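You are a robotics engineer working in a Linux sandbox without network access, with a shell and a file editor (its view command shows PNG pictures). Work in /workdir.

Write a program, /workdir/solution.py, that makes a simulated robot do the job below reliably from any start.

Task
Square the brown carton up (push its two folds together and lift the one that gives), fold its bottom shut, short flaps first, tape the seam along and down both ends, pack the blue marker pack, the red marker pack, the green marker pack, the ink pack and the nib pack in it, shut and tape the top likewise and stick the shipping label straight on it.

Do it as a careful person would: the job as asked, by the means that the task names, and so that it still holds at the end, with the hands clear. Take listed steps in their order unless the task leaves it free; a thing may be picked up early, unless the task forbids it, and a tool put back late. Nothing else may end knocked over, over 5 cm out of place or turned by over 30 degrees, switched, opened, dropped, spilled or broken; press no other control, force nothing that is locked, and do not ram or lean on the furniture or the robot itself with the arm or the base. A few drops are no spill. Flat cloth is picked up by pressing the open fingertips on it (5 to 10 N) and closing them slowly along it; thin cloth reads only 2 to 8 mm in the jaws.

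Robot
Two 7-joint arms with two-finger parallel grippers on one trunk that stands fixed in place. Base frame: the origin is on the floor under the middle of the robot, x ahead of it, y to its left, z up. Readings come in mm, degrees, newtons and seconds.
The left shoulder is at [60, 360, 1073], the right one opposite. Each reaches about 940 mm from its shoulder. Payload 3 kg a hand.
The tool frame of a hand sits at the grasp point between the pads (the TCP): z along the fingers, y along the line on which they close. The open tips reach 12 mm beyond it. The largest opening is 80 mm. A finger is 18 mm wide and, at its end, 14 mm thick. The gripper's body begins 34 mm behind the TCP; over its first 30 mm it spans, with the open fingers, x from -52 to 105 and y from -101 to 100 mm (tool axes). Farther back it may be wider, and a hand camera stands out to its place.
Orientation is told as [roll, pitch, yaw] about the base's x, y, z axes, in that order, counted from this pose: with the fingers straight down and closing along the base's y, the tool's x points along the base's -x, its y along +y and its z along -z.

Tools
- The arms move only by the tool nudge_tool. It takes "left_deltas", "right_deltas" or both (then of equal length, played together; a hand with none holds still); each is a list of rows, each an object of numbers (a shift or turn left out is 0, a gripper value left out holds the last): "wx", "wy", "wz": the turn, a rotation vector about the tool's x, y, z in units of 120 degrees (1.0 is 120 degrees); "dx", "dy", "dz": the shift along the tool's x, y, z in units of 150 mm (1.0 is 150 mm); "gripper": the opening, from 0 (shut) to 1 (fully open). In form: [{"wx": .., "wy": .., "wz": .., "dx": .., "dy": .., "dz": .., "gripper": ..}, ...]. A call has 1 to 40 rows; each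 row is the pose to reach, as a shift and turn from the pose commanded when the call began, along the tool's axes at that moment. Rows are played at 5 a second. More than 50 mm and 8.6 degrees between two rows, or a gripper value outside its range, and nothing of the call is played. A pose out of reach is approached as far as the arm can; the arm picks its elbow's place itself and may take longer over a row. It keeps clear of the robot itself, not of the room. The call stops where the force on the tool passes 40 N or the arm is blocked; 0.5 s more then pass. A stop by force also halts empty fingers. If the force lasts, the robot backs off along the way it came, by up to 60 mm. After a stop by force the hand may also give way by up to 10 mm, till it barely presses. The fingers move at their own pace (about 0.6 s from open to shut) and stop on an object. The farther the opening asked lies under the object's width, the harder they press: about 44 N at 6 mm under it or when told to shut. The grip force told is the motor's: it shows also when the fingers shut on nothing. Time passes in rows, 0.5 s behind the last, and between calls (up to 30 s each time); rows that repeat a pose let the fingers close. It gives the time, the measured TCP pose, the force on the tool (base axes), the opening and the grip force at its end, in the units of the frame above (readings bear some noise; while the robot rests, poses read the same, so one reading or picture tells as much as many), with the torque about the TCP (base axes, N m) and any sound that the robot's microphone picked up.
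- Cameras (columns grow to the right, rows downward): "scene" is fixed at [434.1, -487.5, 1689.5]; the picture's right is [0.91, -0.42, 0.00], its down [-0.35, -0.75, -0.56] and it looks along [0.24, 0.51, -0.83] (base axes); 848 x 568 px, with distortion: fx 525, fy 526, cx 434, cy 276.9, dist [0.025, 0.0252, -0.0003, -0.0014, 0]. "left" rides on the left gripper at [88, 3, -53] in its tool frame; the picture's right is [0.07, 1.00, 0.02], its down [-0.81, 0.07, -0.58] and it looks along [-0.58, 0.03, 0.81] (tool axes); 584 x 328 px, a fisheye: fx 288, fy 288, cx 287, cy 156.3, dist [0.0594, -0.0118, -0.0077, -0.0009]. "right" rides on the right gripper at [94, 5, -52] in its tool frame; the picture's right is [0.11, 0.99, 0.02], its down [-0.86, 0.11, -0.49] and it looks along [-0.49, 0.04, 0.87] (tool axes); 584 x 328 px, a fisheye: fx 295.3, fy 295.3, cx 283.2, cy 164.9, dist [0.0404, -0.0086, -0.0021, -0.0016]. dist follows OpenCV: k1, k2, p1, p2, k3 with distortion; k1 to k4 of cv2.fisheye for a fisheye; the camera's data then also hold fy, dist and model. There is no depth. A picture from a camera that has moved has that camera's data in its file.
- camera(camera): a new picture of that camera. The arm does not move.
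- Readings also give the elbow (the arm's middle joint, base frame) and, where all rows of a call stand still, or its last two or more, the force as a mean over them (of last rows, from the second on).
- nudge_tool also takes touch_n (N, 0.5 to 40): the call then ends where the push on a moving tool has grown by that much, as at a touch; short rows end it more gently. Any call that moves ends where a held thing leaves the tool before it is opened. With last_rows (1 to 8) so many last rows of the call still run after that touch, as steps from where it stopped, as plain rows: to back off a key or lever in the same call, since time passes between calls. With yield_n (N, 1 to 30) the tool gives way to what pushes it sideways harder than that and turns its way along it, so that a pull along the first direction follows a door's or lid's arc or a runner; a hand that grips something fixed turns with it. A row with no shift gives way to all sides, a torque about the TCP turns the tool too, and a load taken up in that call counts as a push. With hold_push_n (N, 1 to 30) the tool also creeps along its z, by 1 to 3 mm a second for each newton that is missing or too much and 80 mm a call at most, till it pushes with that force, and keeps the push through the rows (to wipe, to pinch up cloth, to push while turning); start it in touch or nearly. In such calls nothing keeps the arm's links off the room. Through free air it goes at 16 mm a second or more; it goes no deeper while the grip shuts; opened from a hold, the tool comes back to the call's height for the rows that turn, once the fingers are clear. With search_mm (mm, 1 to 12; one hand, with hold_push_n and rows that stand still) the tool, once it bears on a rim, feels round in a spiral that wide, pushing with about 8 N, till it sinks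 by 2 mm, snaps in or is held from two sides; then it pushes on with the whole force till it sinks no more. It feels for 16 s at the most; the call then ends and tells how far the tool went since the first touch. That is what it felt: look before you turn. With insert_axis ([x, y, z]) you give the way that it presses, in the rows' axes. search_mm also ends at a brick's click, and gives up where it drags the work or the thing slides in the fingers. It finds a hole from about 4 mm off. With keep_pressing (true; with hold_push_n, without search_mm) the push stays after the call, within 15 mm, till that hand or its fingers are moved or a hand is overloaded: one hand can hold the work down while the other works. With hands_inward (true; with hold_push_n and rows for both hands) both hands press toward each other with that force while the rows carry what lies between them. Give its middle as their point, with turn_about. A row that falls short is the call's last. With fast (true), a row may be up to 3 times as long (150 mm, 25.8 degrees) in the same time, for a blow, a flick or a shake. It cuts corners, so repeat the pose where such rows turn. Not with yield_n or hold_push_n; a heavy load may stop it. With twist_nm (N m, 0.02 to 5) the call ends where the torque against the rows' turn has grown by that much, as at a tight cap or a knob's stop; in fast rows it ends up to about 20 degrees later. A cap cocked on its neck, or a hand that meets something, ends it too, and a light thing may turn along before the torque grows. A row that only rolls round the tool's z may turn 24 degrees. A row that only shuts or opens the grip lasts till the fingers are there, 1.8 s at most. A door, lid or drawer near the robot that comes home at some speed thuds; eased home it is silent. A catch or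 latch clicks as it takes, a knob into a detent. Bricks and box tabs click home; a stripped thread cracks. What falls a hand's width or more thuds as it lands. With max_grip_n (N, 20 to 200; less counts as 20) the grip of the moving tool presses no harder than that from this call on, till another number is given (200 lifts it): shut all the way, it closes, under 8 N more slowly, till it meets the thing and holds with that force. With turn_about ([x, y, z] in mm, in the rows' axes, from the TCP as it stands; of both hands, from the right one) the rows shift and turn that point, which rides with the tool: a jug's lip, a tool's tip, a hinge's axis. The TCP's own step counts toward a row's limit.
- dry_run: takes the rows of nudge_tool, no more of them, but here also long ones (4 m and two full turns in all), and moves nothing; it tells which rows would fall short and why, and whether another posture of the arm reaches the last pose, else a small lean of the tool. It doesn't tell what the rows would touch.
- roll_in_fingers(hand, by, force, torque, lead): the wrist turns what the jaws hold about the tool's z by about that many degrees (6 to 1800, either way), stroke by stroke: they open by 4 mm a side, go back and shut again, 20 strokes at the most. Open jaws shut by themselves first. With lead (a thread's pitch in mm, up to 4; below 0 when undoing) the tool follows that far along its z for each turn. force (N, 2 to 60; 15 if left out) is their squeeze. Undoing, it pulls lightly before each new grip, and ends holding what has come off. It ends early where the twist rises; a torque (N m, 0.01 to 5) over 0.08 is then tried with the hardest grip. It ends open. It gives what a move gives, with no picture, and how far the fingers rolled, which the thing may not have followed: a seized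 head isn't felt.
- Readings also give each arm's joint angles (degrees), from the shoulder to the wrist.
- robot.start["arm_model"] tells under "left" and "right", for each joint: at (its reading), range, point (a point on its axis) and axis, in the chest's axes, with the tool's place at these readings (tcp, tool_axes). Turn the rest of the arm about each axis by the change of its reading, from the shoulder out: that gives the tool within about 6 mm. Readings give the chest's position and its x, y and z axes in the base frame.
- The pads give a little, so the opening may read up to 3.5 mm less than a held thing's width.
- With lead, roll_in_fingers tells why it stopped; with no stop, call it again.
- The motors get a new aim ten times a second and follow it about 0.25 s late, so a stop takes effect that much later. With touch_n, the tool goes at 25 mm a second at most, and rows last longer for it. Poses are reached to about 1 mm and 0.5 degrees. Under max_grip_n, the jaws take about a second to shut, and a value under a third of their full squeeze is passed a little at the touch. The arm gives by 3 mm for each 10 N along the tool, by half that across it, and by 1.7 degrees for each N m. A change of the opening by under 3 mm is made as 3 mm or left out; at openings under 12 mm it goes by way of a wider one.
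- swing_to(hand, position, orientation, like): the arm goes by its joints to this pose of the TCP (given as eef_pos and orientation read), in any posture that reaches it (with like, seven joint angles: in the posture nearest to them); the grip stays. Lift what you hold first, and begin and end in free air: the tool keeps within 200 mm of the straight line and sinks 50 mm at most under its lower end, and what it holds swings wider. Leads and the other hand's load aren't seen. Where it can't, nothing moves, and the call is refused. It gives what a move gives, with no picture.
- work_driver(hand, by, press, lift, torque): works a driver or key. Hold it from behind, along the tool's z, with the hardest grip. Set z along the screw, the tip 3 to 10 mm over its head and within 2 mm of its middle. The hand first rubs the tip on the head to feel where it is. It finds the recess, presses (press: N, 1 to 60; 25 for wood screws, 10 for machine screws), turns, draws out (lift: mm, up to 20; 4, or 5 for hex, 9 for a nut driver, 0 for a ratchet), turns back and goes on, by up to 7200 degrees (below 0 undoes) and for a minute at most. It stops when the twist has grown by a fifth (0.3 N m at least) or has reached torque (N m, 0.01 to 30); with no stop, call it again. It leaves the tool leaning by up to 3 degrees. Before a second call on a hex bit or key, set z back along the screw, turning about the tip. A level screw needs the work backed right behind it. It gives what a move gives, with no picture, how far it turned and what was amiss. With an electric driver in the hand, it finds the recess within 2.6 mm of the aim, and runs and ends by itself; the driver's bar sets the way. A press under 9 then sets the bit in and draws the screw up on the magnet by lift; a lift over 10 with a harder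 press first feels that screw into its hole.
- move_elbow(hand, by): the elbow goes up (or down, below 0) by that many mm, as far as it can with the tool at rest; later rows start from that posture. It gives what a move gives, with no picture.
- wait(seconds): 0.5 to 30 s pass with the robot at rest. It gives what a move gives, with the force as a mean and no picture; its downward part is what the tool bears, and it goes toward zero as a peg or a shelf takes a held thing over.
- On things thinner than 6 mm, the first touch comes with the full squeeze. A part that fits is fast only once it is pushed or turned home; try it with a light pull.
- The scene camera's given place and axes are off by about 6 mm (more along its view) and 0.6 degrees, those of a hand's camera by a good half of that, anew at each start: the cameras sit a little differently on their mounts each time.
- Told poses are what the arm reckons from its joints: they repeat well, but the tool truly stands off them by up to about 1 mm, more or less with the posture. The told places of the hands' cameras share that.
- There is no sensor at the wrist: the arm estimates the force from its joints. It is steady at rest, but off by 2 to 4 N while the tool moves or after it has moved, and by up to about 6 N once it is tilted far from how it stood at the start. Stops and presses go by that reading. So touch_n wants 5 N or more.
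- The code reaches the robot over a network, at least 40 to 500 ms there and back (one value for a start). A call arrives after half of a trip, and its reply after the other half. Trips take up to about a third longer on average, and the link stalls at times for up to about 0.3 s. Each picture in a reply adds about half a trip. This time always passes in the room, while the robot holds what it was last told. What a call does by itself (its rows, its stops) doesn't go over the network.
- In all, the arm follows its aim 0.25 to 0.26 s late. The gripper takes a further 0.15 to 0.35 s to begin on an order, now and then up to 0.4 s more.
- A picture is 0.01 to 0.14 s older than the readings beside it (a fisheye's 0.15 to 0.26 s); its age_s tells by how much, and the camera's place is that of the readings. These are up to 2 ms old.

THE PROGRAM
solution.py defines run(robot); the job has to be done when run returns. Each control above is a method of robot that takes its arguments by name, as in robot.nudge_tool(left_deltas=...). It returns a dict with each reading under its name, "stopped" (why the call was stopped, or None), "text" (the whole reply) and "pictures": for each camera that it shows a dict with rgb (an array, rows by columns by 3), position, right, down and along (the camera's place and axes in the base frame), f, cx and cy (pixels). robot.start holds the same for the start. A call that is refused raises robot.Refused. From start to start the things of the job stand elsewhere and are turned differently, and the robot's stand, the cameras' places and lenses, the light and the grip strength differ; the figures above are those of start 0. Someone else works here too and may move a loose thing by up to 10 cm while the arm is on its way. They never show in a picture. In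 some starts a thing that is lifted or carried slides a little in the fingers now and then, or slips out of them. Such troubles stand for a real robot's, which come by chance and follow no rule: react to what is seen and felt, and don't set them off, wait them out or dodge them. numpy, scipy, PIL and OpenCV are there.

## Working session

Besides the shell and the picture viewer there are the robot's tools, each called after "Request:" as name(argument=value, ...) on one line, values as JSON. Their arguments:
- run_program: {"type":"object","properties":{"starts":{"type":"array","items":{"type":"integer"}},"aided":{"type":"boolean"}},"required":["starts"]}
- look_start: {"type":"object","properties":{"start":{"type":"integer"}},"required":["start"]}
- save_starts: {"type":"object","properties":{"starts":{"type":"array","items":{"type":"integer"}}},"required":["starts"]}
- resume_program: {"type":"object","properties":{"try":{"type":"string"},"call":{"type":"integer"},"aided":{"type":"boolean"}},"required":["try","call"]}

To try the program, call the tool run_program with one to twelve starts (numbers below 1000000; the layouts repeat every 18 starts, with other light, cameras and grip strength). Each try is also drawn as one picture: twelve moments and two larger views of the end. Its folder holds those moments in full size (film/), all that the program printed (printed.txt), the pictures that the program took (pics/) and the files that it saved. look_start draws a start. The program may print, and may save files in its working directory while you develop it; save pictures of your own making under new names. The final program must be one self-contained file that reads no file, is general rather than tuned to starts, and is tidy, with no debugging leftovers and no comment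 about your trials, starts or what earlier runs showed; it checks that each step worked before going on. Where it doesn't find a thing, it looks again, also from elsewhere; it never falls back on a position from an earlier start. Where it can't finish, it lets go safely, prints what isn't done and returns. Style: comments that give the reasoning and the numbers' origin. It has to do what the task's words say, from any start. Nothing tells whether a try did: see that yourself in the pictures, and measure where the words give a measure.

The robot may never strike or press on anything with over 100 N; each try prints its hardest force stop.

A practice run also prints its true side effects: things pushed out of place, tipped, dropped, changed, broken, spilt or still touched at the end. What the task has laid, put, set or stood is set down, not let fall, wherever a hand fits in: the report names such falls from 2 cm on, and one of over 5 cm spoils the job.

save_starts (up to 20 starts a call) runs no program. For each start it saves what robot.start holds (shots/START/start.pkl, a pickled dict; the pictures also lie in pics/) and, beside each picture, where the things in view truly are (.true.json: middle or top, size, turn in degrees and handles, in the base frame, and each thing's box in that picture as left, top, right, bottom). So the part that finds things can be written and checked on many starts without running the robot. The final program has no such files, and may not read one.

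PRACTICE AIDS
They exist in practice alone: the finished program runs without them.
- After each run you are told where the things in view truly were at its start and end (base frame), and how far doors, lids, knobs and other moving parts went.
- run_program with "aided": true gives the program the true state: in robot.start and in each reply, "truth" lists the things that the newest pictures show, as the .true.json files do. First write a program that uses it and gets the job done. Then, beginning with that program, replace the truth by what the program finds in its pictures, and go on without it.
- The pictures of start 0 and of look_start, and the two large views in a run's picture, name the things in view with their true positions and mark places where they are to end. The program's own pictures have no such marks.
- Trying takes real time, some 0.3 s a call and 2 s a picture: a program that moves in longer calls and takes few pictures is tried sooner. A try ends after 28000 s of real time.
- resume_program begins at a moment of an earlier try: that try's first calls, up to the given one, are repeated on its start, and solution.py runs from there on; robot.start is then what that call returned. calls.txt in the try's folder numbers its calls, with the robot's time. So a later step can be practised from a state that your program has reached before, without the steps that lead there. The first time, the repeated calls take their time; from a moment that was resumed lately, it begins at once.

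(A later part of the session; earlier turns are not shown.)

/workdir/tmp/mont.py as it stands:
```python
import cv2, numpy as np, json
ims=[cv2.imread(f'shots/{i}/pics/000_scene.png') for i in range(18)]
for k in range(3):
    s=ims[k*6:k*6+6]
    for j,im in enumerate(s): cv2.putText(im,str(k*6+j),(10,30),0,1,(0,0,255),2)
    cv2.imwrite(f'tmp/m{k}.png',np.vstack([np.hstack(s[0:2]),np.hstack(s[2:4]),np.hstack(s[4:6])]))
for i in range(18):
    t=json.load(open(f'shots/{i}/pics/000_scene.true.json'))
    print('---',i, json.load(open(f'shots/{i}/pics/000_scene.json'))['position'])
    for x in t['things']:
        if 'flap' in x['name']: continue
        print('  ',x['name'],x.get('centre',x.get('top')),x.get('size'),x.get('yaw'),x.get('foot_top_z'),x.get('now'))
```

```bash
cd /workdir && cat dev/src/50_job.py dev/build.py dev/debug.py dev/l.sh dev/off.py
```

```text
# ------------------------------------------------------------------------------------- the job

SEAM = -40  # the seam's heading while the carton is worked on: both arms reach both of its ends


class Job:
    def __init__(self, robot):
        self.arms = Arms(robot)
        self.eyes = Eyes(robot, self.arms)
        self.table = 740.0  # a usual table, good enough to aim the first pictures; then seen and felt
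        self.edge = None
        self.scale = 1.0    # of the packs
        self.where = {}     # poses of the loose things on the table
        self.box = None     # the carton's pose

    def steps(self):
        return [('looking the table over', self.survey),
                ('squaring the carton up', self.square_up),
                ('standing the carton up', self.stand_up)]

    # -- looking

    def look(self, aims):
        """aims: for each hand its attitude, the point that its camera is to look at, and from how far."""
        self.arms.move({hand: self.eyes.viewpoint(hand, *aim) for hand, aim in aims.items()}, settle=3)
        return [self.eyes.shoot(hand, self.table) for hand in aims]

    def watch(self, height, hands=SIDE):
        """Looks at the carton from high on the hand's own side. The hand's heading there is the middle
        of its last joint's range, so every work pose is reached from it by the shortest turn."""
        target = place(self.box) + (0, 0, height)
        return self.look({hand: (rz(-60 * SIDE[hand]) @ ry(-height / 10) @ DOWN, target, 480) for hand in hands})

    def locate(self, views, name, around=None):
        """Finds a thing that lies on the table: anywhere on its side, or within 150 mm of a pose."""
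        colour, parts, floor, ys, yaws = self.looks(name)
        xs = (430, 1080)
        if around is not None:
            xs, ys = ((c - 270, c + 270) for c in place(around)[:2])
        guess = search(views, colour, parts, floor, xs, ys, yaws)
        (x, y, heading), match = fit(views, colour, lambda x, y, heading: [apply(at(x, y, floor) @ rz(heading), p) for p in parts],
                                     np.array(guess, float), np.array([5, 5, 3]))
        if match < 0.35:
            raise Setback(f'the {name} is not to be seen')
        return at(x, y, floor) @ rz(heading)

    def looks(self, name):
        if name == 'flat carton':
            return 'brown', [FLAT], self.table, (-450, 500), range(-45, 46, 5)
        if name == 'tape gun':
            return 'red', [HUB, HANDLE], self.table, (-650, 50), range(-70, 71, 5)
        if name == 'label':
            return 'white', [LABEL], self.table + 75, (-680, -150), range(-60, 61, 6)
        colour, size = PACKS[name]
        corners = brick(*size) * self.scale
        # The white pack's sides, in shade, are as grey as the table: only its top counts.
        return colour, [corners[1::2] if colour == 'white' else corners], self.table, (0, 680), range(0, 180, 10)

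    def obstacles(self, but=None):
        shapes = {'tape gun': GUN, 'label': [FEEDER, LABEL], **{name: [brick(*size) * self.scale] for name, (_, size) in PACKS.items()}}
        return [(pose, part) for name, pose in self.where.items() if name != but for part in shapes[name]]

    def on_table(self, points):
        return apply(inv(self.edge), points)[:, 0].min()

    def survey(self):
        """Five pictures by each hand, turned well apart. They overlap on the printed packs, which
        serve to check both cameras. Each aim: heading, pitch, roll, y looked at, distance."""
        rounds = [((0, 0, 0, 300, 430), (0, 0, 0, -300, 430)),
                  ((45, 0, 0, 300, 450), (-45, 0, 0, -380, 450)),
                  ((-90, 0, 0, 180, 450), (90, 30, 0, -350, 380)),
                  ((-90, 35, 0, 380, 350), (90, 0, 0, -50, 430)),
                  ((-20, 0, -25, 280, 420), (50, -10, 0, 200, 450))]
        views = []
        for aims in rounds:
            views += self.look({hand: (rz(heading) @ ry(pitch) @ rx(roll) @ DOWN, (750, y, self.table), distance)
                                for hand, (heading, pitch, roll, y, distance) in zip(SIDE, aims)})
        errors = mount_errors(views, self.table + 20)
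        self.eyes.error = {hand: self.eyes.error[hand] @ errors[hand] for hand in SIDE}
        for view in views:
            view.pose = view.pose @ errors[view.hand]
        flat = self.locate(views, 'flat carton')
        (x, y, self.table, heading), _ = fit(views, 'brown', lambda x, y, z, heading: [apply(at(x, y, z) @ rz(heading), FLAT)],
                                             np.r_[place(flat), yaw(flat)], np.array([4, 4, 6, 1]))
        self.box = at(x, y, self.table) @ rz(heading)
        self.edge = near_edge(views, self.table)
        self.where = {name: self.locate(views, name) for name in (*PACKS, 'tape gun', 'label')}
        scales = [fit(views, colour, lambda x, y, k: [apply(self.where[name] @ at(x, y), brick(*size) * k)],
                      np.array([0, 0, 1.0]), np.array([2, 2, 0.04]))[0][2] for name, (colour, size) in PACKS.items()]
        self.scale = np.median(scales)

    # -- squaring up

    def room_at_folds(self, flat):
        first, last = squaring_poses(2, -16), squaring_poses(133, 0)
        hands = np.vstack([hand_points(flat @ first['left'], 0), hand_points(flat @ first['right'], 80)])
        reach = min(spare_reach(hand, flat @ poses[hand]) for poses in (first, last) for hand in SIDE)
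        return min(clearance(hands, self.obstacles()), reach, self.on_table(apply(flat, brick(110, 2 * FOLD, 0))))

    def make_room(self):
        """Slides the flat carton under the fingertips to where both hands fit beside its folds."""
        start, rim, obstacles = self.box, surface(FLAT), self.obstacles()
        tight = min(clearance(apply(start, rim), obstacles), 5)

        def merit(goal):
            way = min(clearance(apply(blend(start, goal, share), rim), obstacles) for share in (0.15, 0.4, 0.7, 1))
            return (min(self.room_at_folds(goal), 16) + 2 * min(way - tight, 0)
                    - 0.03 * norm(place(goal) - place(start)) - 0.03 * abs(yaw(goal) - yaw(start)))

        goal = max((at(x, y) @ start @ rz(turn) for x in range(-120, 41, 20) for y in range(-60, 61, 10) for turn in (-14, -7, 0, 7, 14)), key=merit)
        tips = at(-30, 0, 12) @ DOWN
        hand = max(SIDE, key=lambda hand: spare_reach(hand, start @ tips))
        self.arms.move({hand: [(at(z=150) @ start @ tips, 80), at(z=40) @ start @ tips]})
        self.arms.move({hand: at(z=10) @ start @ tips}, step=8, settle=2)
        self.arms.press(hand, DOWNWARD, 4, 20)
        self.arms.move({hand: goal @ inv(start) @ self.arms.aim[hand]}, step=8, turn=2, settle=2)
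        self.arms.move({hand: at(z=150) @ goal @ tips})
        self.box = goal

    def square_up(self):
        for attempt in range(4):
            self.box = self.locate(self.watch(0), 'flat carton')
            if attempt == 3 or self.room_at_folds(self.box) > 10 - 3 * attempt:
                break
            self.make_room()
        arms = self.arms
        beside = {hand: self.box @ pose for hand, pose in squaring_poses(2, -16).items()}
        arms.move({hand: [(at(z=150) @ beside[hand], 80 * (hand == 'right')), at(z=30) @ beside[hand]] for hand in SIDE})
        arms.move(beside, step=8, settle=2)
        # The folds are only 7 mm thick, so each hand feels for the table by itself.
        felt = {}
        for hand in SIDE:
            arms.press(hand, DOWNWARD, 3, 20)
            felt[hand] = hand_points(arms.pose(hand), arms.gap(hand))[:, 2].min()
            arms.move({hand: at(z=felt[hand] - self.table) @ beside[hand]})
        flat = {hand: at(z=felt[hand] - self.table) @ self.box for hand in SIDE}
        self.table = np.mean(list(felt.values()))

        def lift(stages, hands=SIDE):
            arms.move({hand: [flat[hand] @ squaring_poses(*stage)[hand] for stage in stages] for hand in hands}, step=5, turn=3, settle=2)

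        # 26 mm of overlap make about 23 N. The right fold then gives, and needs less the higher it gets.
        lift([(2, 26)])
        lift([(4, 26, 1), (8, 23, 2), (14, 15, 3.5), (22, 10, 5), (32, 8, 5)])
        lift([(angle, 7, 5) for angle in range(40, 81, 10)] + [(88, 4, 11)])
        # The walls spring back by 56 degrees, so the right hand bends them on to just short of their stop.
        arms.move({'left': self.box @ at(0, 130, 170) @ inv(self.box) @ arms.aim['left']})
        lift([(angle, 0, np.interp(angle, (100, 120), (11, 7))) for angle in range(93, 134, 8)], ['right'])
        lift([(angle, 0, 3) for angle in range(125, 60, -10)], ['right'])
        arms.move({'right': at(0, -10, 120) @ arms.aim['right']})
        self.box = self.box @ at(0, -50, self.table - place(self.box)[2])

    def stand_up(self):
        shape = lambda x, y, heading, angle: [apply(at(x, y) @ self.box @ rz(heading), lying_tube(angle))]
        (x, y, heading, angle), match = fit(self.watch(70), 'brown', shape, np.array([0, 0, 0, 75.0]), np.array([15, 15, 5, 10]))
        self.box = at(x, y) @ self.box @ rz(heading)
        print('tube', place(self.box), yaw(self.box), angle, match)


def run(robot):
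    job = Job(robot)
    for name, step in job.steps():
        step()
#!/usr/bin/env python3
"""build.py final | build.py [last=N] [from=RUN:STEP] [x=extra.py]"""
import sys, glob, pickle, base64, py_compile
o = dict(a.split('=') for a in sys.argv[1:] if '=' in a)
src = ''.join(open(f).read() for f in sorted(glob.glob('/workdir/dev/src/*.py')))
open('/workdir/dev/sol.py', 'w').write(src)
if 'final' not in sys.argv:
    res = None
    if 'from' in o:
        r, i = o['from'].split(':'); d = glob.glob(f'/workdir/runs/{int(r):03d}_*')[0]
        n, st = pickle.load(open(f'{d}/state{i}.pkl', 'rb'))
        res = (n, int(i), base64.b64encode(pickle.dumps(st)).decode())
        print('resume', d.split('/')[-1], 'call', n)
    src += open('/workdir/dev/debug.py').read() + f"\nRESUME = {res!r}\nLAST = {o.get('last', 99)}\n"
    if 'x' in o: src += open('/workdir/dev/' + o['x']).read()
open('/workdir/solution.py', 'w').write(src)
py_compile.compile('/workdir/solution.py', doraise=True)


# ======================= DEV HARNESS (not in the final program) =======================
import builtins, pickle, base64, sys, time, traceback
np.set_printoptions(precision=1, suppress=True, linewidth=200)
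_LOG = []
def print(*a):
    if not _LOG: _LOG.append(open('log.txt', 'w'))
    builtins.print(*a, file=_LOG[0], flush=True)
def _I(a): return str([int(round(float(v))) for v in a]).replace(' ', '')
def _F(a): return str([round(float(v), 1) for v in a]).replace(' ', '')
class Spy:
    def __init__(s, robot, n):
        s.r, s.n, s.start, s.Refused, s.truth, s.fresh = robot, n, robot.start, robot.Refused, {}, []
        s.trace = open('trace.txt', 'w'); s.shots = open('shots.pkl', 'wb'); s.job = None; s.step = ''
        s.note(robot.start)
    def note(s, rep):
        tr = rep.get('truth')
        if tr:
            if isinstance(tr, dict): tr = tr.get('things', tr)
            if isinstance(tr, dict): tr = [x for v in tr.values() for x in (v['things'] if isinstance(v, dict) else v)]
            s.fresh = tr
            for x in tr: s.truth[x['name']] = x
    def carton(s):
        T = {x['name']: x for x in s.fresh}; o = ''
        c = T.get('brown carton')
        if c: o += f" c={_I(c['centre'])},{c['yaw']:.0f},{c['tilt']}"
        for n, x in sorted(T.items()):
            if 'now' in x and abs(x['now']) > 1.5 and not ('back wall' in n and 'brown carton left wall' in T):
                o += ' ' + ''.join(w[0] for w in n.split()[2:4]) + f"={x['now']:.0f}"
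        return o
    def __getattr__(s, name):
        def call(**kw):
            f = sys._getframe(1); where = []
            while f:
                if isinstance(f.f_locals.get('self'), Job): where.append(f'{f.f_code.co_name}:{f.f_lineno}')
                f = f.f_back
            s.n += 1
            rep = getattr(s.r, name)(**kw); s.note(rep)
            line = f"{s.n} {'<'.join(where[:2])}"
            if name == 'camera':
                p = dict(rep['pictures'][kw['camera']]); p['png'] = cv2.imencode('.png', p.pop('rgb'))[1]
                pickle.dump(dict(n=s.n, step=s.step, where=where, hand=kw['camera'], pic=p, truth=s.fresh, gap=s.job.arms.gap(kw['camera']) if kw['camera'] in SIDE else 0), s.shots); s.shots.flush()
                line += ' cam ' + kw['camera']
            elif name == 'dry_run':
                line += ' dry ' + rep['text'][:200].replace('\n', '|')
            else:
                for h in SIDE:
                    F = rep[h + '_wrist_force']
                    if h + '_deltas' in kw:
                        d = kw[h + '_deltas'][-1]
                        aim = apply(s.job.arms.aim[h], np.array([d['dx'], d['dy'], d['dz']]) * 150)
                        line += f" {h[0].upper()}{_I(aim - (0, 0, getattr(s.job, 'table', 0)))} e{_F(rep[h + '_eef_pos'] - aim)} F{_I(F)} g{rep[h + '_finger_gap']:.1f} T{_F(rep[h + '_torque'])} q{_I(rep[h + '_joint angles'])}"
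                    elif norm(F) > 7: line += f" {h[0]}F{_I(F)}"
                line += s.carton()
                extra = [l for l in rep['text'].split('\n') if not l.startswith(('left_', 'right_', 'chest', 't:', 'left joints allow', 'right joints allow'))]
                if extra or rep['stopped']: line += f" !! {rep['stopped'] or ''} " + '|'.join(extra)[:260]
            builtins.print(line, file=s.trace, flush=True)
            return rep
        return call
def run(robot):
    global SPY
    n, first, state = RESUME if RESUME else (0, 0, None)
    SPY = Spy(robot, n)
    if state:
        job = Job.__new__(Job); d = pickle.loads(base64.b64decode(state))
        job.__dict__.update(d['job']); job.arms = Arms.__new__(Arms); job.eyes = Eyes.__new__(Eyes)
        job.arms.__dict__.update(d['arms'], robot=SPY); job.eyes.__dict__.update(d['eyes'], robot=SPY, arms=job.arms)
    else:
        job = Job(SPY)
    SPY.job = job; t0 = time.time()
    strip = lambda o: {k: v for k, v in o.__dict__.items() if k not in ('robot', 'arms', 'eyes')}
    def save(i):
        a = strip(job.arms); a['reply'] = {k: v for k, v in a['reply'].items() if k not in ('pictures', 'truth')}
        pickle.dump((SPY.n, dict(job=strip(job), arms=a, eyes=strip(job.eyes))), open(f'state{i}.pkl', 'wb'))
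    try:
        for i, (name, step) in list(enumerate(job.steps()))[first:LAST]:
            save(i); SPY.step = name
            print(f'== {i} {name} call={SPY.n} t={job.arms.reply["t"]:.0f} real={time.time() - t0:.0f}' + SPY.carton())
            step()
            save(i + 1)
        print(f'== end call={SPY.n} t={job.arms.reply["t"]:.0f} real={time.time() - t0:.0f}' + SPY.carton())
        if 'extra' in globals(): extra(job)
    except Exception as e:
        print('FAILED', SPY.n, repr(e), '' if isinstance(e, Setback) else traceback.format_exc()[-900:])
_locate = Job.locate
def _truth_pose(name, near):
    key = {'flat carton': 'brown carton', 'tape gun': 'red tape gun', 'label': 'shipping label'}.get(name, name)
    if 'marker' in name: c = [x for x in SPY.fresh if x['name'] == 'marker pack']
    else: c = [SPY.truth[key]] if key in SPY.truth else []
    if not c: return None
    x = min(c, key=lambda x: norm(np.array(x['centre']) - place(near)))
    T = at(*x['centre'][:2], x['foot_top_z'][0]) @ rz(x['yaw'] + (90 if name in ('flat carton', 'label') else 0))
    return T @ at(0, -75) if name == 'flat carton' else T
def _loc(self, views, name, *a, **k):
    P = _locate(self, views, name, *a, **k); T = _truth_pose(name, P)
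    print(f'  {name}:', _I(np.r_[place(P)[:2], yaw(P)]), '' if T is None else 'err ' + _F(np.r_[place(P) - place(T), wrap(yaw(P) - yaw(T), 180)]))
    return P
Job.locate = _loc
#!/bin/bash
# l.sh [n runs] [trace tail lines] [width]: logs of the last n runs
for d in $(ls -d /workdir/runs/* | sort -V | tail -${1:-1}); do echo "#### $(basename $d)"; cat $d/log.txt | cut -c1-${3:-260}
[ -n "$2" ] && grep -v ' cam ' $d/trace.txt | tail -$2 | sed -E "s/ (bb|fb|lb|rb|lw|rw|bw)=90//g; ${4:-s/ T\[[^]]*\]//g; s/ q\[[^]]*\]//g}" | cut -c1-${3:-260}; done; true
"""offline helpers: views of a run"""
import sys; sys.path.insert(0,'/workdir/dev')
from sol import *
import pickle, glob, json, time
from tools import hcat, vcat
np.set_printoptions(precision=1, suppress=True, linewidth=200)
def rundir(r): return glob.glob(f'/workdir/runs/{int(r):03d}_*')[0]
def shots(r):
    out=[]
    with open(rundir(r)+'/shots.pkl','rb') as f:
        while True:
            try: out.append(pickle.load(f))
            except EOFError: return out
def state(r,i=None):
    fs=sorted(glob.glob(rundir(r)+'/state*.pkl'),key=lambda f:int(f.split('state')[-1][:-4]))
    return pickle.load(open(fs[-1] if i is None else rundir(r)+f'/state{i}.pkl','rb'))[1]
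def mkview(s,st,table=None,raw=False):
    p=dict(s['pic']); p['rgb']=cv2.imdecode(p['png'],1); h=s['hand']
    v=View(h,p,camera_pose(p)@inv(st['eyes']['mount'][h]),s['gap'])
    if not raw: v.pose=v.pose@st['eyes']['error'][h]
    v.balance(table or st['job']['table']); v.s=s
    return v
def show(v,parts=(),col=(0,255,255),s=1):
    im=np.clip(v.rgb[...,::-1]*70,0,255).astype(np.uint8); im=cv2.resize(im,None,fx=s,fy=s,interpolation=cv2.INTER_CUBIC if s>1 else cv2.INTER_AREA)
    for p in parts:
        q=apply(inv(v.pose),p); h=cv2.convexHull((q[:,:2]/q[:,2:]).astype(np.float32),returnPoints=False)[:,0]
        P=np.vstack([np.linspace(p[a],p[b],12) for a,b in zip(h,np.roll(h,-1))])
        cv2.polylines(im,[np.round(((v.pixels(P)+.5)*s-.5)*16).astype(np.int32)],True,col,1,cv2.LINE_AA,4)
    return im
def ev(v,c,s=1): return cv2.resize(cv2.cvtColor(((v.evidence(c)+1)*127).astype(np.uint8),cv2.COLOR_GRAY2BGR),None,fx=s,fy=s,interpolation=cv2.INTER_AREA)
def out(ims,cols): cv2.imwrite('/workdir/tmp/m.png',vcat([hcat(ims[i:i+cols]) for i in range(0,len(ims),cols)]))
```

```bash
cd /workdir && cat dev/lib.py | head -120; for r in 020 024 028; do echo "######## $r"; n=$(grep -n '^def run' runs/${r}_*/solution.py | head -1 | cut -d: -f1); tail -n +$((n-2)) runs/${r}_*/solution.py; done
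```

```text
import json
import numpy as np
import cv2
from scipy.spatial.transform import Rotation as Rot, Slerp

R0 = np.diag([-1.0, 1.0, -1.0])
HANDS = ('left', 'right')
np.set_printoptions(precision=1, suppress=True, linewidth=160)


def rpy(roll=0.0, pitch=0.0, yaw=0.0):
    return Rot.from_euler('xyz', [roll, pitch, yaw], degrees=True).as_matrix() @ R0


def rot(axis, deg):
    a = {'x': [1, 0, 0], 'y': [0, 1, 0], 'z': [0, 0, 1]}[axis] if isinstance(axis, str) else axis
    a = np.array(a, float)
    return Rot.from_rotvec(a / np.linalg.norm(a) * np.radians(deg)).as_matrix()


def V(*a):
    return np.array(a, float)


def ang(Ra, Rb):
    return np.degrees(Rot.from_matrix(Ra.T @ Rb).magnitude())


class Bot:
    def __init__(self, robot):
        self.r = robot
        self.last = robot.start
        self.cmd = {h: self.pose(h) for h in HANDS}
        self.truth = {}
        self.n = 0
        self.note(robot.start)

    def note(self, rep):
        if 'left_eef_pos' in rep:
            self.last = rep
        tr = rep.get('truth')
        if tr:
            if isinstance(tr, dict):
                tr = tr.get('things', tr)
            if isinstance(tr, dict):
                tr = [x for v in tr.values() for x in (v['things'] if isinstance(v, dict) else v)]
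            self.fresh = tr
            for x in tr:
                self.truth[x['name']] = x
        return rep

    def pose(self, h):
        return V(*self.last[h + '_eef_pos']), rpy(*self.last[h + '_orientation'])

    def force(self, h):
        return V(*self.last[h + '_wrist_force'])

    def show(self, tag='', hands=HANDS):
        L = self.last
        s = f"[{self.n}] {tag} t={L['t']:.1f} stop={L['stopped']}"
        for h in hands:
            s += f"\n    {h[0]} p={L[h+'_eef_pos']} o={L[h+'_orientation']} err={self.pose(h)[0]-self.cmd[h][0]} F={L[h+'_wrist_force']} gap={L[h+'_finger_gap']} q={[round(a) for a in L[h+'_joint angles']]}"
        extra = [l for l in L['text'].split('\n') if not l.startswith(('left_', 'right_', 'chest', 't:'))]
        print(s, ' | '.join(extra)[:400])

    def cam(self, c):
        self.n += 1
        return self.note(self.r.camera(camera=c))['pictures'][c]

    def carton(self):
        out = []
        for x in self.fresh:
            if x['name'] == 'brown carton':
                out.append(f"body c={x['centre']} yaw={x['yaw']} tilt={x['tilt']}")
            elif 'carton' in x['name'] and 'now' in x:
                out.append(x['name'][13:].replace(' flap', '').replace('bottom', 'B').replace('top', 'T') + f"={x['now']:.0f}")
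        print('    TRUTH', ', '.join(sorted(set(out))))

    def play(self, rows, **kw):
        """rows: {hand: [(p, R, gap or None), ...]} absolute"""
        n = len(next(iter(rows.values())))
        for i in range(0, n, 40):
            args = dict(kw)
            for h, rs in rows.items():
                p0, Ra = self.cmd[h]
                out = []
                for p, R, g in rs[i:i + 40]:
                    d = Ra.T @ (p - p0) / 150
                    w = np.degrees(Rot.from_matrix(Ra.T @ R).as_rotvec()) / 120
                    row = dict(dx=d[0], dy=d[1], dz=d[2], wx=w[0], wy=w[1], wz=w[2])
                    if g is not None:
                        row['gripper'] = min(1, max(0, g / 80))
                    out.append({k: float(v) for k, v in row.items()})
                args[h + '_deltas'] = out
            self.n += 1
            rep = self.note(self.r.nudge_tool(**args))
            if 'out of reach' in rep['text']:
                self.show('REACH')
                raise RuntimeError('out of reach')
            for h, rs in rows.items():
                self.cmd[h] = self.pose(h) if rep['stopped'] else tuple(rs[i:i + 40][-1][:2])
            if rep['stopped']:
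                break
        return rep

    def go(self, left=None, right=None, step=30.0, turn=7.0, hold=0, **kw):
        """each of left/right: (p, R[, gap]) or list of these, of equal length"""
        way = {h: (w if isinstance(w, list) else [w]) for h, w in (('left', left), ('right', right)) if w is not None}
        rows = {h: [] for h in way}
        cur = {h: self.cmd[h] for h in way}
        for k in range(len(next(iter(way.values())))):
            tgt = {}
            for h in way:
                w = way[h][k]
                tgt[h] = (cur[h][0] if w[0] is None else np.array(w[0], float), cur[h][1] if w[1] is None else w[1], w[2] if len(w) > 2 else None)
            n = max(1, int(np.ceil(max(max(np.linalg.norm(tgt[h][0] - cur[h][0]) / step, ang(tgt[h][1], cur[h][1]) / turn) for h in way))))
            for h in way:
                rv = Rot.from_matrix(cur[h][1].T @ tgt[h][1]).as_rotvec()
                for j in range(1, n + 1):
                    s = j / n
######## 020
def gp(p,G,pt=ROLLER):
    return (np.array(p,float)+G@(GRIP-pt), G@TG)
def run(robot):
    b = Bot(robot)
    f=b.truth['brown carton back bottom flap']
    c=V(*f['centre'])
    R=rot('y',-90)@rpy(0,0,90)
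    b.go(left=(V(450,400,1050),None),right=(V(520,-40,1080),rpy(0,0,90)))
    b.go(right=(V(520,-40,1080),R)); b.show('',['right'])
    b.go(right=(c+V(-80,0,0),R,50)); brief(b,'pre')
    b.go(right=(c+V(-12,0,0),R,50),step=10); b.grip('right',0); brief(b,'grip')
    p=c+V(-12,0,0)
    b.go(right=(p+V(0,0,100),rot('y',30)@R),hold=5,step=15); brief(b,'30')
    b.go(right=(p+V(0,0,180),rot('y',60)@R),hold=5,step=15); brief(b,'60')
    b.go(right=(p+V(0,0,180),rot('y',90)@R),hold=10); brief(b,'90'); b.show('',['right'])
    b.cam('scene')
    b.go(right=(p+V(0,0,180),rot('y',70)@R),hold=10); brief(b,'70');b.show('',['right'])
    b.cam('scene')
######## 024
        out.append((H+d*r+m*(3.5+(tip-e)@m)-tip,R))
    return out
def run(robot):
    b = Bot(robot)
    b.go(left=(b.cmd['left'][0]+V(0,20,90),None))
    p=V(561,50,972)
    b.go(left=(p+V(0,0,70),rpy(0,0,-90),40)); b.go(left=(p,None),step=10); b.grip('left',0); brief(b,'pinch')
    b.grip('right',30); b.go(right=(V(715,-125,1040),None))
    RR=rot('x',30)@rpy()
    P=short_path(V(638,-145,913),V(0,1,0),RR,depth=5)
    b.go(right=(P[0][0]+V(0,-35,80),RR,0)); b.go(right=(P[0][0]+V(0,-25,0),RR),hold=3); brief(b,'pre')
    for k in (1,4,7,10,11):
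        b.go(right=P[max(0,k-3) if k<11 else 10:k],hold=4,step=6); brief(b,f'k{k}')
    b.go(right=(P[-1][0]+V(0,-40,140),RR)); brief(b,'up')
    RR=rpy(0,0,180)
    b.go(right=(V(720,-150,1070),rpy(0,0,90)))
    PR=long_path(V(713,-80,917),V(-1,0,0),RR)
    b.go(right=(PR[0][0]+V(20,0,80),RR,0))
    b.go(right=(PR[0][0]+V(20,0,0),RR),hold=3); brief(b,'pre')
    for k in range(10):
        b.go(right=PR[k],hold=3,step=5); brief(b,f'k{k}')
        if b.last['stopped']: break
    b.cam('scene')
######## 028
        out.append((H+d*r+m*(3.5+(tip-e)@m)-tip,R))
    return out
def run(robot):
    b = Bot(robot); brief(b,'')
    b.grip('left',30); b.go(left=(V(561,50,1040),None)); b.go(left=(V(520,200,1060),rpy()))
    S=rot('x',-80)@rpy(0,0,90)
    def side(H,a,out=0):
        Q=rot('y',a); return (H+Q@V(0,out,62),Q@S)
    H=V(562,-31+110-9,917)
    b.go(left=(H+V(0,80,120),S,30)); b.go(left=side(H,0,50)); b.go(left=side(H,0),step=10); b.grip('left',0); brief(b,'side')
    RR=rpy(0,0,180)
    b.go(right=(V(680,-100,1070),rpy(0,0,90),80))
    c=V(679,-37,913)
    def pose(u,h,t):
        R=rot('x',-t)@RR      # right finger low
        e=R@V(0,-54,12)
        return (c+V(0,u,h)-e,R)
    b.go(right=pose(72,120,25))
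    for u,h,t in ((68,50,25),(56,30,25),(46,8,25),(46,6,18),(50,4,10),(54,1,0)):
        b.go(right=pose(u,h,t),hold=3,step=6); brief(b,f'{u} {h} {t}')
    for a in (10,25,45,60,70):
        b.go(left=side(H,a),hold=3,turn=4); brief(b,f'a{a}'); print(b.last['left_torque'])
    b.cam('scene')
    b.go(right=pose(54,120,0)); brief(b,'up')
    b.go(right=(V(650,-300,1080),rpy(0,0,90),80))
    b.go(left=side(H,40),hold=3); brief(b,'back');  b.grip('left',30); b.go(left=side(H,40,50)); brief(b,'rel')
    H=V(*b.truth['brown carton back bottom flap']['pivot'])+V(1.7,101,0)
    b.go(left=side(H,0,50)); b.go(left=side(H,0),step=10); b.grip('left',0); brief(b,'side')
    for a in (10,25,45,60,70):
        b.go(left=side(H,-a),hold=3,turn=4); brief(b,f'a{a}'); print(b.last['left_torque'])
    b.go(left=side(H,-40),hold=3); brief(b,'back');  b.grip('left',30); b.go(left=side(H,-40,50)); brief(b,'rel')
    b.go(left=(H+V(-100,120,120),S))
    b.cam('scene')
```

```bash
cd /workdir && cat dev/kin.py dev/lay.py dev/mont.py dev/see.sh; nproc; free -g; cat shots/4/pics/*scene*.true.json | head -c 2500
```

```text
import numpy as np
from scipy.spatial.transform import Rotation as Rot
LO=np.array([-164,-99,-164,6,-164,-33,-209.]);HI=np.array([164,99,164,174,164,179,119.])
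def rz(a): c,s=np.cos(a),np.sin(a); return np.array([[c,-s,0],[s,c,0],[0,0,1]])
def ry(a): c,s=np.cos(a),np.sin(a); return np.array([[c,0,s],[0,1,0],[-s,0,c]])
M=np.diag([1,-1,1.])
def chain(q):
    q=np.radians(q); P=[];A=[]
    p=np.array([60,-360,1073.]);R=np.eye(3)
    P.append(p);A.append(R[:,2]);R=R@rz(q[0])
    P.append(p);A.append(R[:,1]);R=R@ry(q[1])
    p=p+R@[0,0,316];P.append(p);A.append(R[:,2]);R=R@rz(q[2])
    p=p+R@[82.5,0,0];P.append(p);A.append(R[:,1]);R=R@ry(q[3])
    p=p+R@[-82.5,0,384];P.append(p);A.append(R[:,2]);R=R@rz(q[4])
    P.append(p);A.append(R[:,1]);R=R@ry(q[5])
    p=p+R@[-88,0,107];P.append(p);A.append(R[:,2]);R=R@rz(q[6])
    return p+R@[0,0,100],R,np.array(P),np.array(A)
def fk(h,q):
    p,R,P,A=chain(q)
    return (p,R,P) if h=='right' else (M@p,M@R@M,P@M)
QN=np.array([0,20,0,110,0,60,-45.])
def ik(h,p,R,q0,it=60):
    if h=='left': p,R=M@p,M@R@M
    q=np.array(q0,float)
    for i in range(it):
        pp,RR,P,A=chain(q)
        e=np.r_[(p-pp)/200,Rot.from_matrix(R@RR.T).as_rotvec()]
        J=np.vstack([np.cross(A,pp-P).T/200,A.T])
        Ji=J.T@np.linalg.inv(J@J.T+1e-3*np.eye(6))
        u=(2*q-LO-HI)/(HI-LO)
        n=-(0.03*u+0.3*u**7)*(i<it-10)
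        dq=Ji@e+(np.eye(7)-Ji@J)@n
        q=np.clip(q+np.clip(np.degrees(dq),-8,8),LO,HI)
    pp,RR,P,A=chain(q)
    return q,np.linalg.norm(p-pp),np.degrees(Rot.from_matrix(R@RR.T).magnitude())
def follow(h,poses,q=None,verbose=True):
    q=np.array([0,10,0,120,0,50,0.]) if q is None else q
    out=[]
    for p,R in poses:
        p0,R0,_=fk(h,q); rv=Rot.from_matrix(R0.T@R).as_rotvec()
        n=int(max(np.linalg.norm(p-p0)/40,np.degrees(np.linalg.norm(rv))/10))+1
        worst=0
        for k in range(1,n+1):
            q,e,a=ik(h,p0+(p-p0)*k/n,R0@Rot.from_rotvec(rv*k/n).as_matrix(),q,20); worst=max(worst,e,a)
        out.append((q,worst))
        if verbose: print(np.round(p),np.round(q).astype(int),'margin %.0f'%min((q-LO).min(),(HI-q).min(),q[3]-27),'ERR %.0f'%worst if worst>1 else '')
    return out
if __name__=='__main__':
    print(fk('right',[32.41,-13.69,9.45,131.68,2.53,61.87,40.42])[:2]); print(fk('left',[-30.1,-28.2,23.3,148.1,12.4,58.8,-15.9])[:2])
from tools import *
def things(s):
    out={}
    for c in ('scene','left','right'):
        d=json.load(open(f'/workdir/shots/{s}/pics/000_{c}.true.json'))
        for x in (d if isinstance(d,list) else d['things']):
            out[(x['name'],tuple(x.get('centre',())))]=x
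    return list(out.values())
if __name__=='__main__':
  ims=[]
  for s in range(18):
    T=things(s); z=[x for x in T if x['name']=='brown carton'][0]['foot_top_z'][0]
    c=load(f'/workdir/shots/{s}/pics/000_scene.png')
    sc=.42
    im=ortho(c,(0,0,z),(0,-1,0),(-1,0,0),(-620,660),(-1130,-430),sc,0)
    px=lambda p:(int((620-p[1])*sc),int((1130-p[0])*sc))
    for x in T:
        if 'size' in x and 'centre' in x:
            R=rot('z',x['yaw']); a,b=x['size'][0]/2,x['size'][1]/2
            P=[V(*x['centre'])+R@V(i*a,j*b,0) for i,j in((1,1),(1,-1),(-1,-1),(-1,1))]
            if x['name']=='brown carton': P=[V(*x['centre'])+R@V(i,j*125.5,0) for i,j in((260,1),(260,-1),(-110,-1),(-110,1))]
            cv2.polylines(im,[np.array([px(p) for p in P])],True,(0,255,255),1)
    for y in(360,-360): cv2.circle(im,px((60,y)),int(785*sc),(255,128,0),1)
    cv2.drawMarker(im,px((650,0)),(0,0,255),0,8)
    cv2.putText(im,str(s),(5,20),0,.7,(0,0,255),2); ims.append(im)
  cv2.imwrite('/workdir/tmp/m.png',vcat([hcat(ims[i:i+3]) for i in range(0,18,3)]))
import sys, cv2, numpy as np, glob
# usage: mont.py out cols scale files...
out, cols, sc = sys.argv[1], int(sys.argv[2]), float(sys.argv[3])
ims=[]
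for f in sys.argv[4:]:
    crop=None
    if '@' in f:
        f,c=f.split('@'); crop=[int(a) for a in c.split(',')]
    for g in sorted(glob.glob(f)):
        im=cv2.imread(g)
        if crop: im=im[crop[1]:crop[3],crop[0]:crop[2]]
        im=cv2.resize(im,None,fx=sc,fy=sc,interpolation=cv2.INTER_CUBIC if sc>1 else cv2.INTER_AREA)
        cv2.putText(im,g.split('/')[-1][:-4],(5,15),0,0.5,(0,255,255),1)
        ims.append(im)
h=max(i.shape[0] for i in ims); w=max(i.shape[1] for i in ims)
rows=(len(ims)+cols-1)//cols
M=np.zeros((rows*h,cols*w,3),np.uint8)
for k,i in enumerate(ims): M[k//cols*h:k//cols*h+i.shape[0],k%cols*w:k%cols*w+i.shape[1]]=i
cv2.imwrite(out,M); print(M.shape,len(ims))
#!/bin/bash
# usage: see.sh cols scale [glob]
d=$(ls -d /workdir/runs/* | tail -1); /workdir/dev/log.sh; rm -f /workdir/tmp/m.png
python3 /workdir/dev/mont.py /workdir/tmp/m.png $1 $2 "$d/pics/${3:-*.png}" 2>&1 | tail -1
2
               total        used        free      shared  buff/cache   available
Mem:               3           0           3           0           0           3
Swap:              0           0           0
{"time_s": 0.0, "things": [{"name": "brown carton", "centre": [697.0, 52.0, 742.0], "size": [220.0, 101.0, 4.0], "yaw": -89.0, "tilt": 0, "foot_top_z": [740.0, 743.0], "box": [398, 333, 465, 344]}, {"name": "marker pack", "centre": [607.0, 320.0, 751.0], "size": [151.0, 53.0, 22.0], "yaw": -87.0, "tilt": 0, "foot_top_z": [740.0, 762.0], "box": [444, 373, 496, 471]}, {"name": "brown carton inside", "top": [652.0, 51.0, 818.0], "size": [208.0, 138.0], "yaw": -89.0}, {"name": "marker pack", "centre": [704.0, 295.0, 751.0], "size": [151.0, 53.0, 22.0], "yaw": -83.0, "tilt": 0, "foot_top_z": [740.0, 762.0], "box": [379, 352, 430, 444]}, {"name": "marker pack", "centre": [810.0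, 298.0, 751.0], "size": [151.0, 53.0, 22.0], "yaw": -82.0, "tilt": 0, "foot_top_z": [740.0, 762.0], "box": [304, 345, 360, 434]}, {"name": "ink pack", "centre": [891.0, 334.0, 760.0], "size": [77.0, 43.0, 41.0], "yaw": -71.0, "tilt": 0, "foot_top_z": [740.0, 781.0], "box": [250, 363, 286, 425]}, {"name": "nib pack", "centre": [883.0, 190.0, 760.0], "size": [77.0, 43.0, 41.0], "yaw": -96.0, "tilt": 0, "foot_top_z": [740.0, 781.0], "box": [283, 298, 332, 355]}, {"name": "shipping label", "centre": [764.0, -461.0, 815.0], "size": [76.0, 114.0, 0.0], "yaw": -95.0, "tilt": 0, "foot_top_z": [814.0, 816.0], "box": [428, 101, 450, 120]}, {"name": "red tape gun", "centre": [710.0, -317.0, 769.0], "size": [307.0, 125.0, 58.0], "yaw": 1.0, "tilt": 0, "foot_top_z": [740.0, 798.0], "handles": [[616.0, -336.0, 769.0]], "box": [402, 136, 551, 190]}, {"name": "brown carton back bottom flap", "centre": [611.0, -100.0, 751.0], "handles": [[582.0, -136.0, 751.0]], "moves": "turns", "axis": [0.02, -1.0, 0.0], "pivot": [649.0, -99.0, 751.0], "now": 0.0, "shut_open": [90.0, 0.0], "box": [481, 209, 535, 283]}, {"name": "brown carton back wall", "centre": [700.0, -98.0, 751.0], "moves": "turns", "axis": [-1.0, -0.02, 0.0], "pivot": [702.0, -208.0, 749.0], "now": 178.0, "shut_open": [90.0, 0.0], "box": [418, 211, 479, 279]}, {"name": "brown carton back top flap", "centre": [789.0, -96.0, 751.0], "handles": [[818.0, -96.0, 751.0]], "moves": "turns", "axis": [-0.02, 1.0, 0.0], "pivot": [750.0, -97.0, 751.0], "now": 0.0, "shut_open": [90.0, 0.0], "box": [375, 199, 438, 271]}, {"name": "brown carton left bottom flap", "centre": [611.0, 85.0, 748.0], "handles": [[582.0, 61.0, 749.0]], "moves": "turns", "axis": [0.02, -1.0, 0.03], "pivot": [650.0, 86.0, 748.0], "now": 0.0, "shut_open": [90.0, 0.0], "box":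 [462, 279, 52
```

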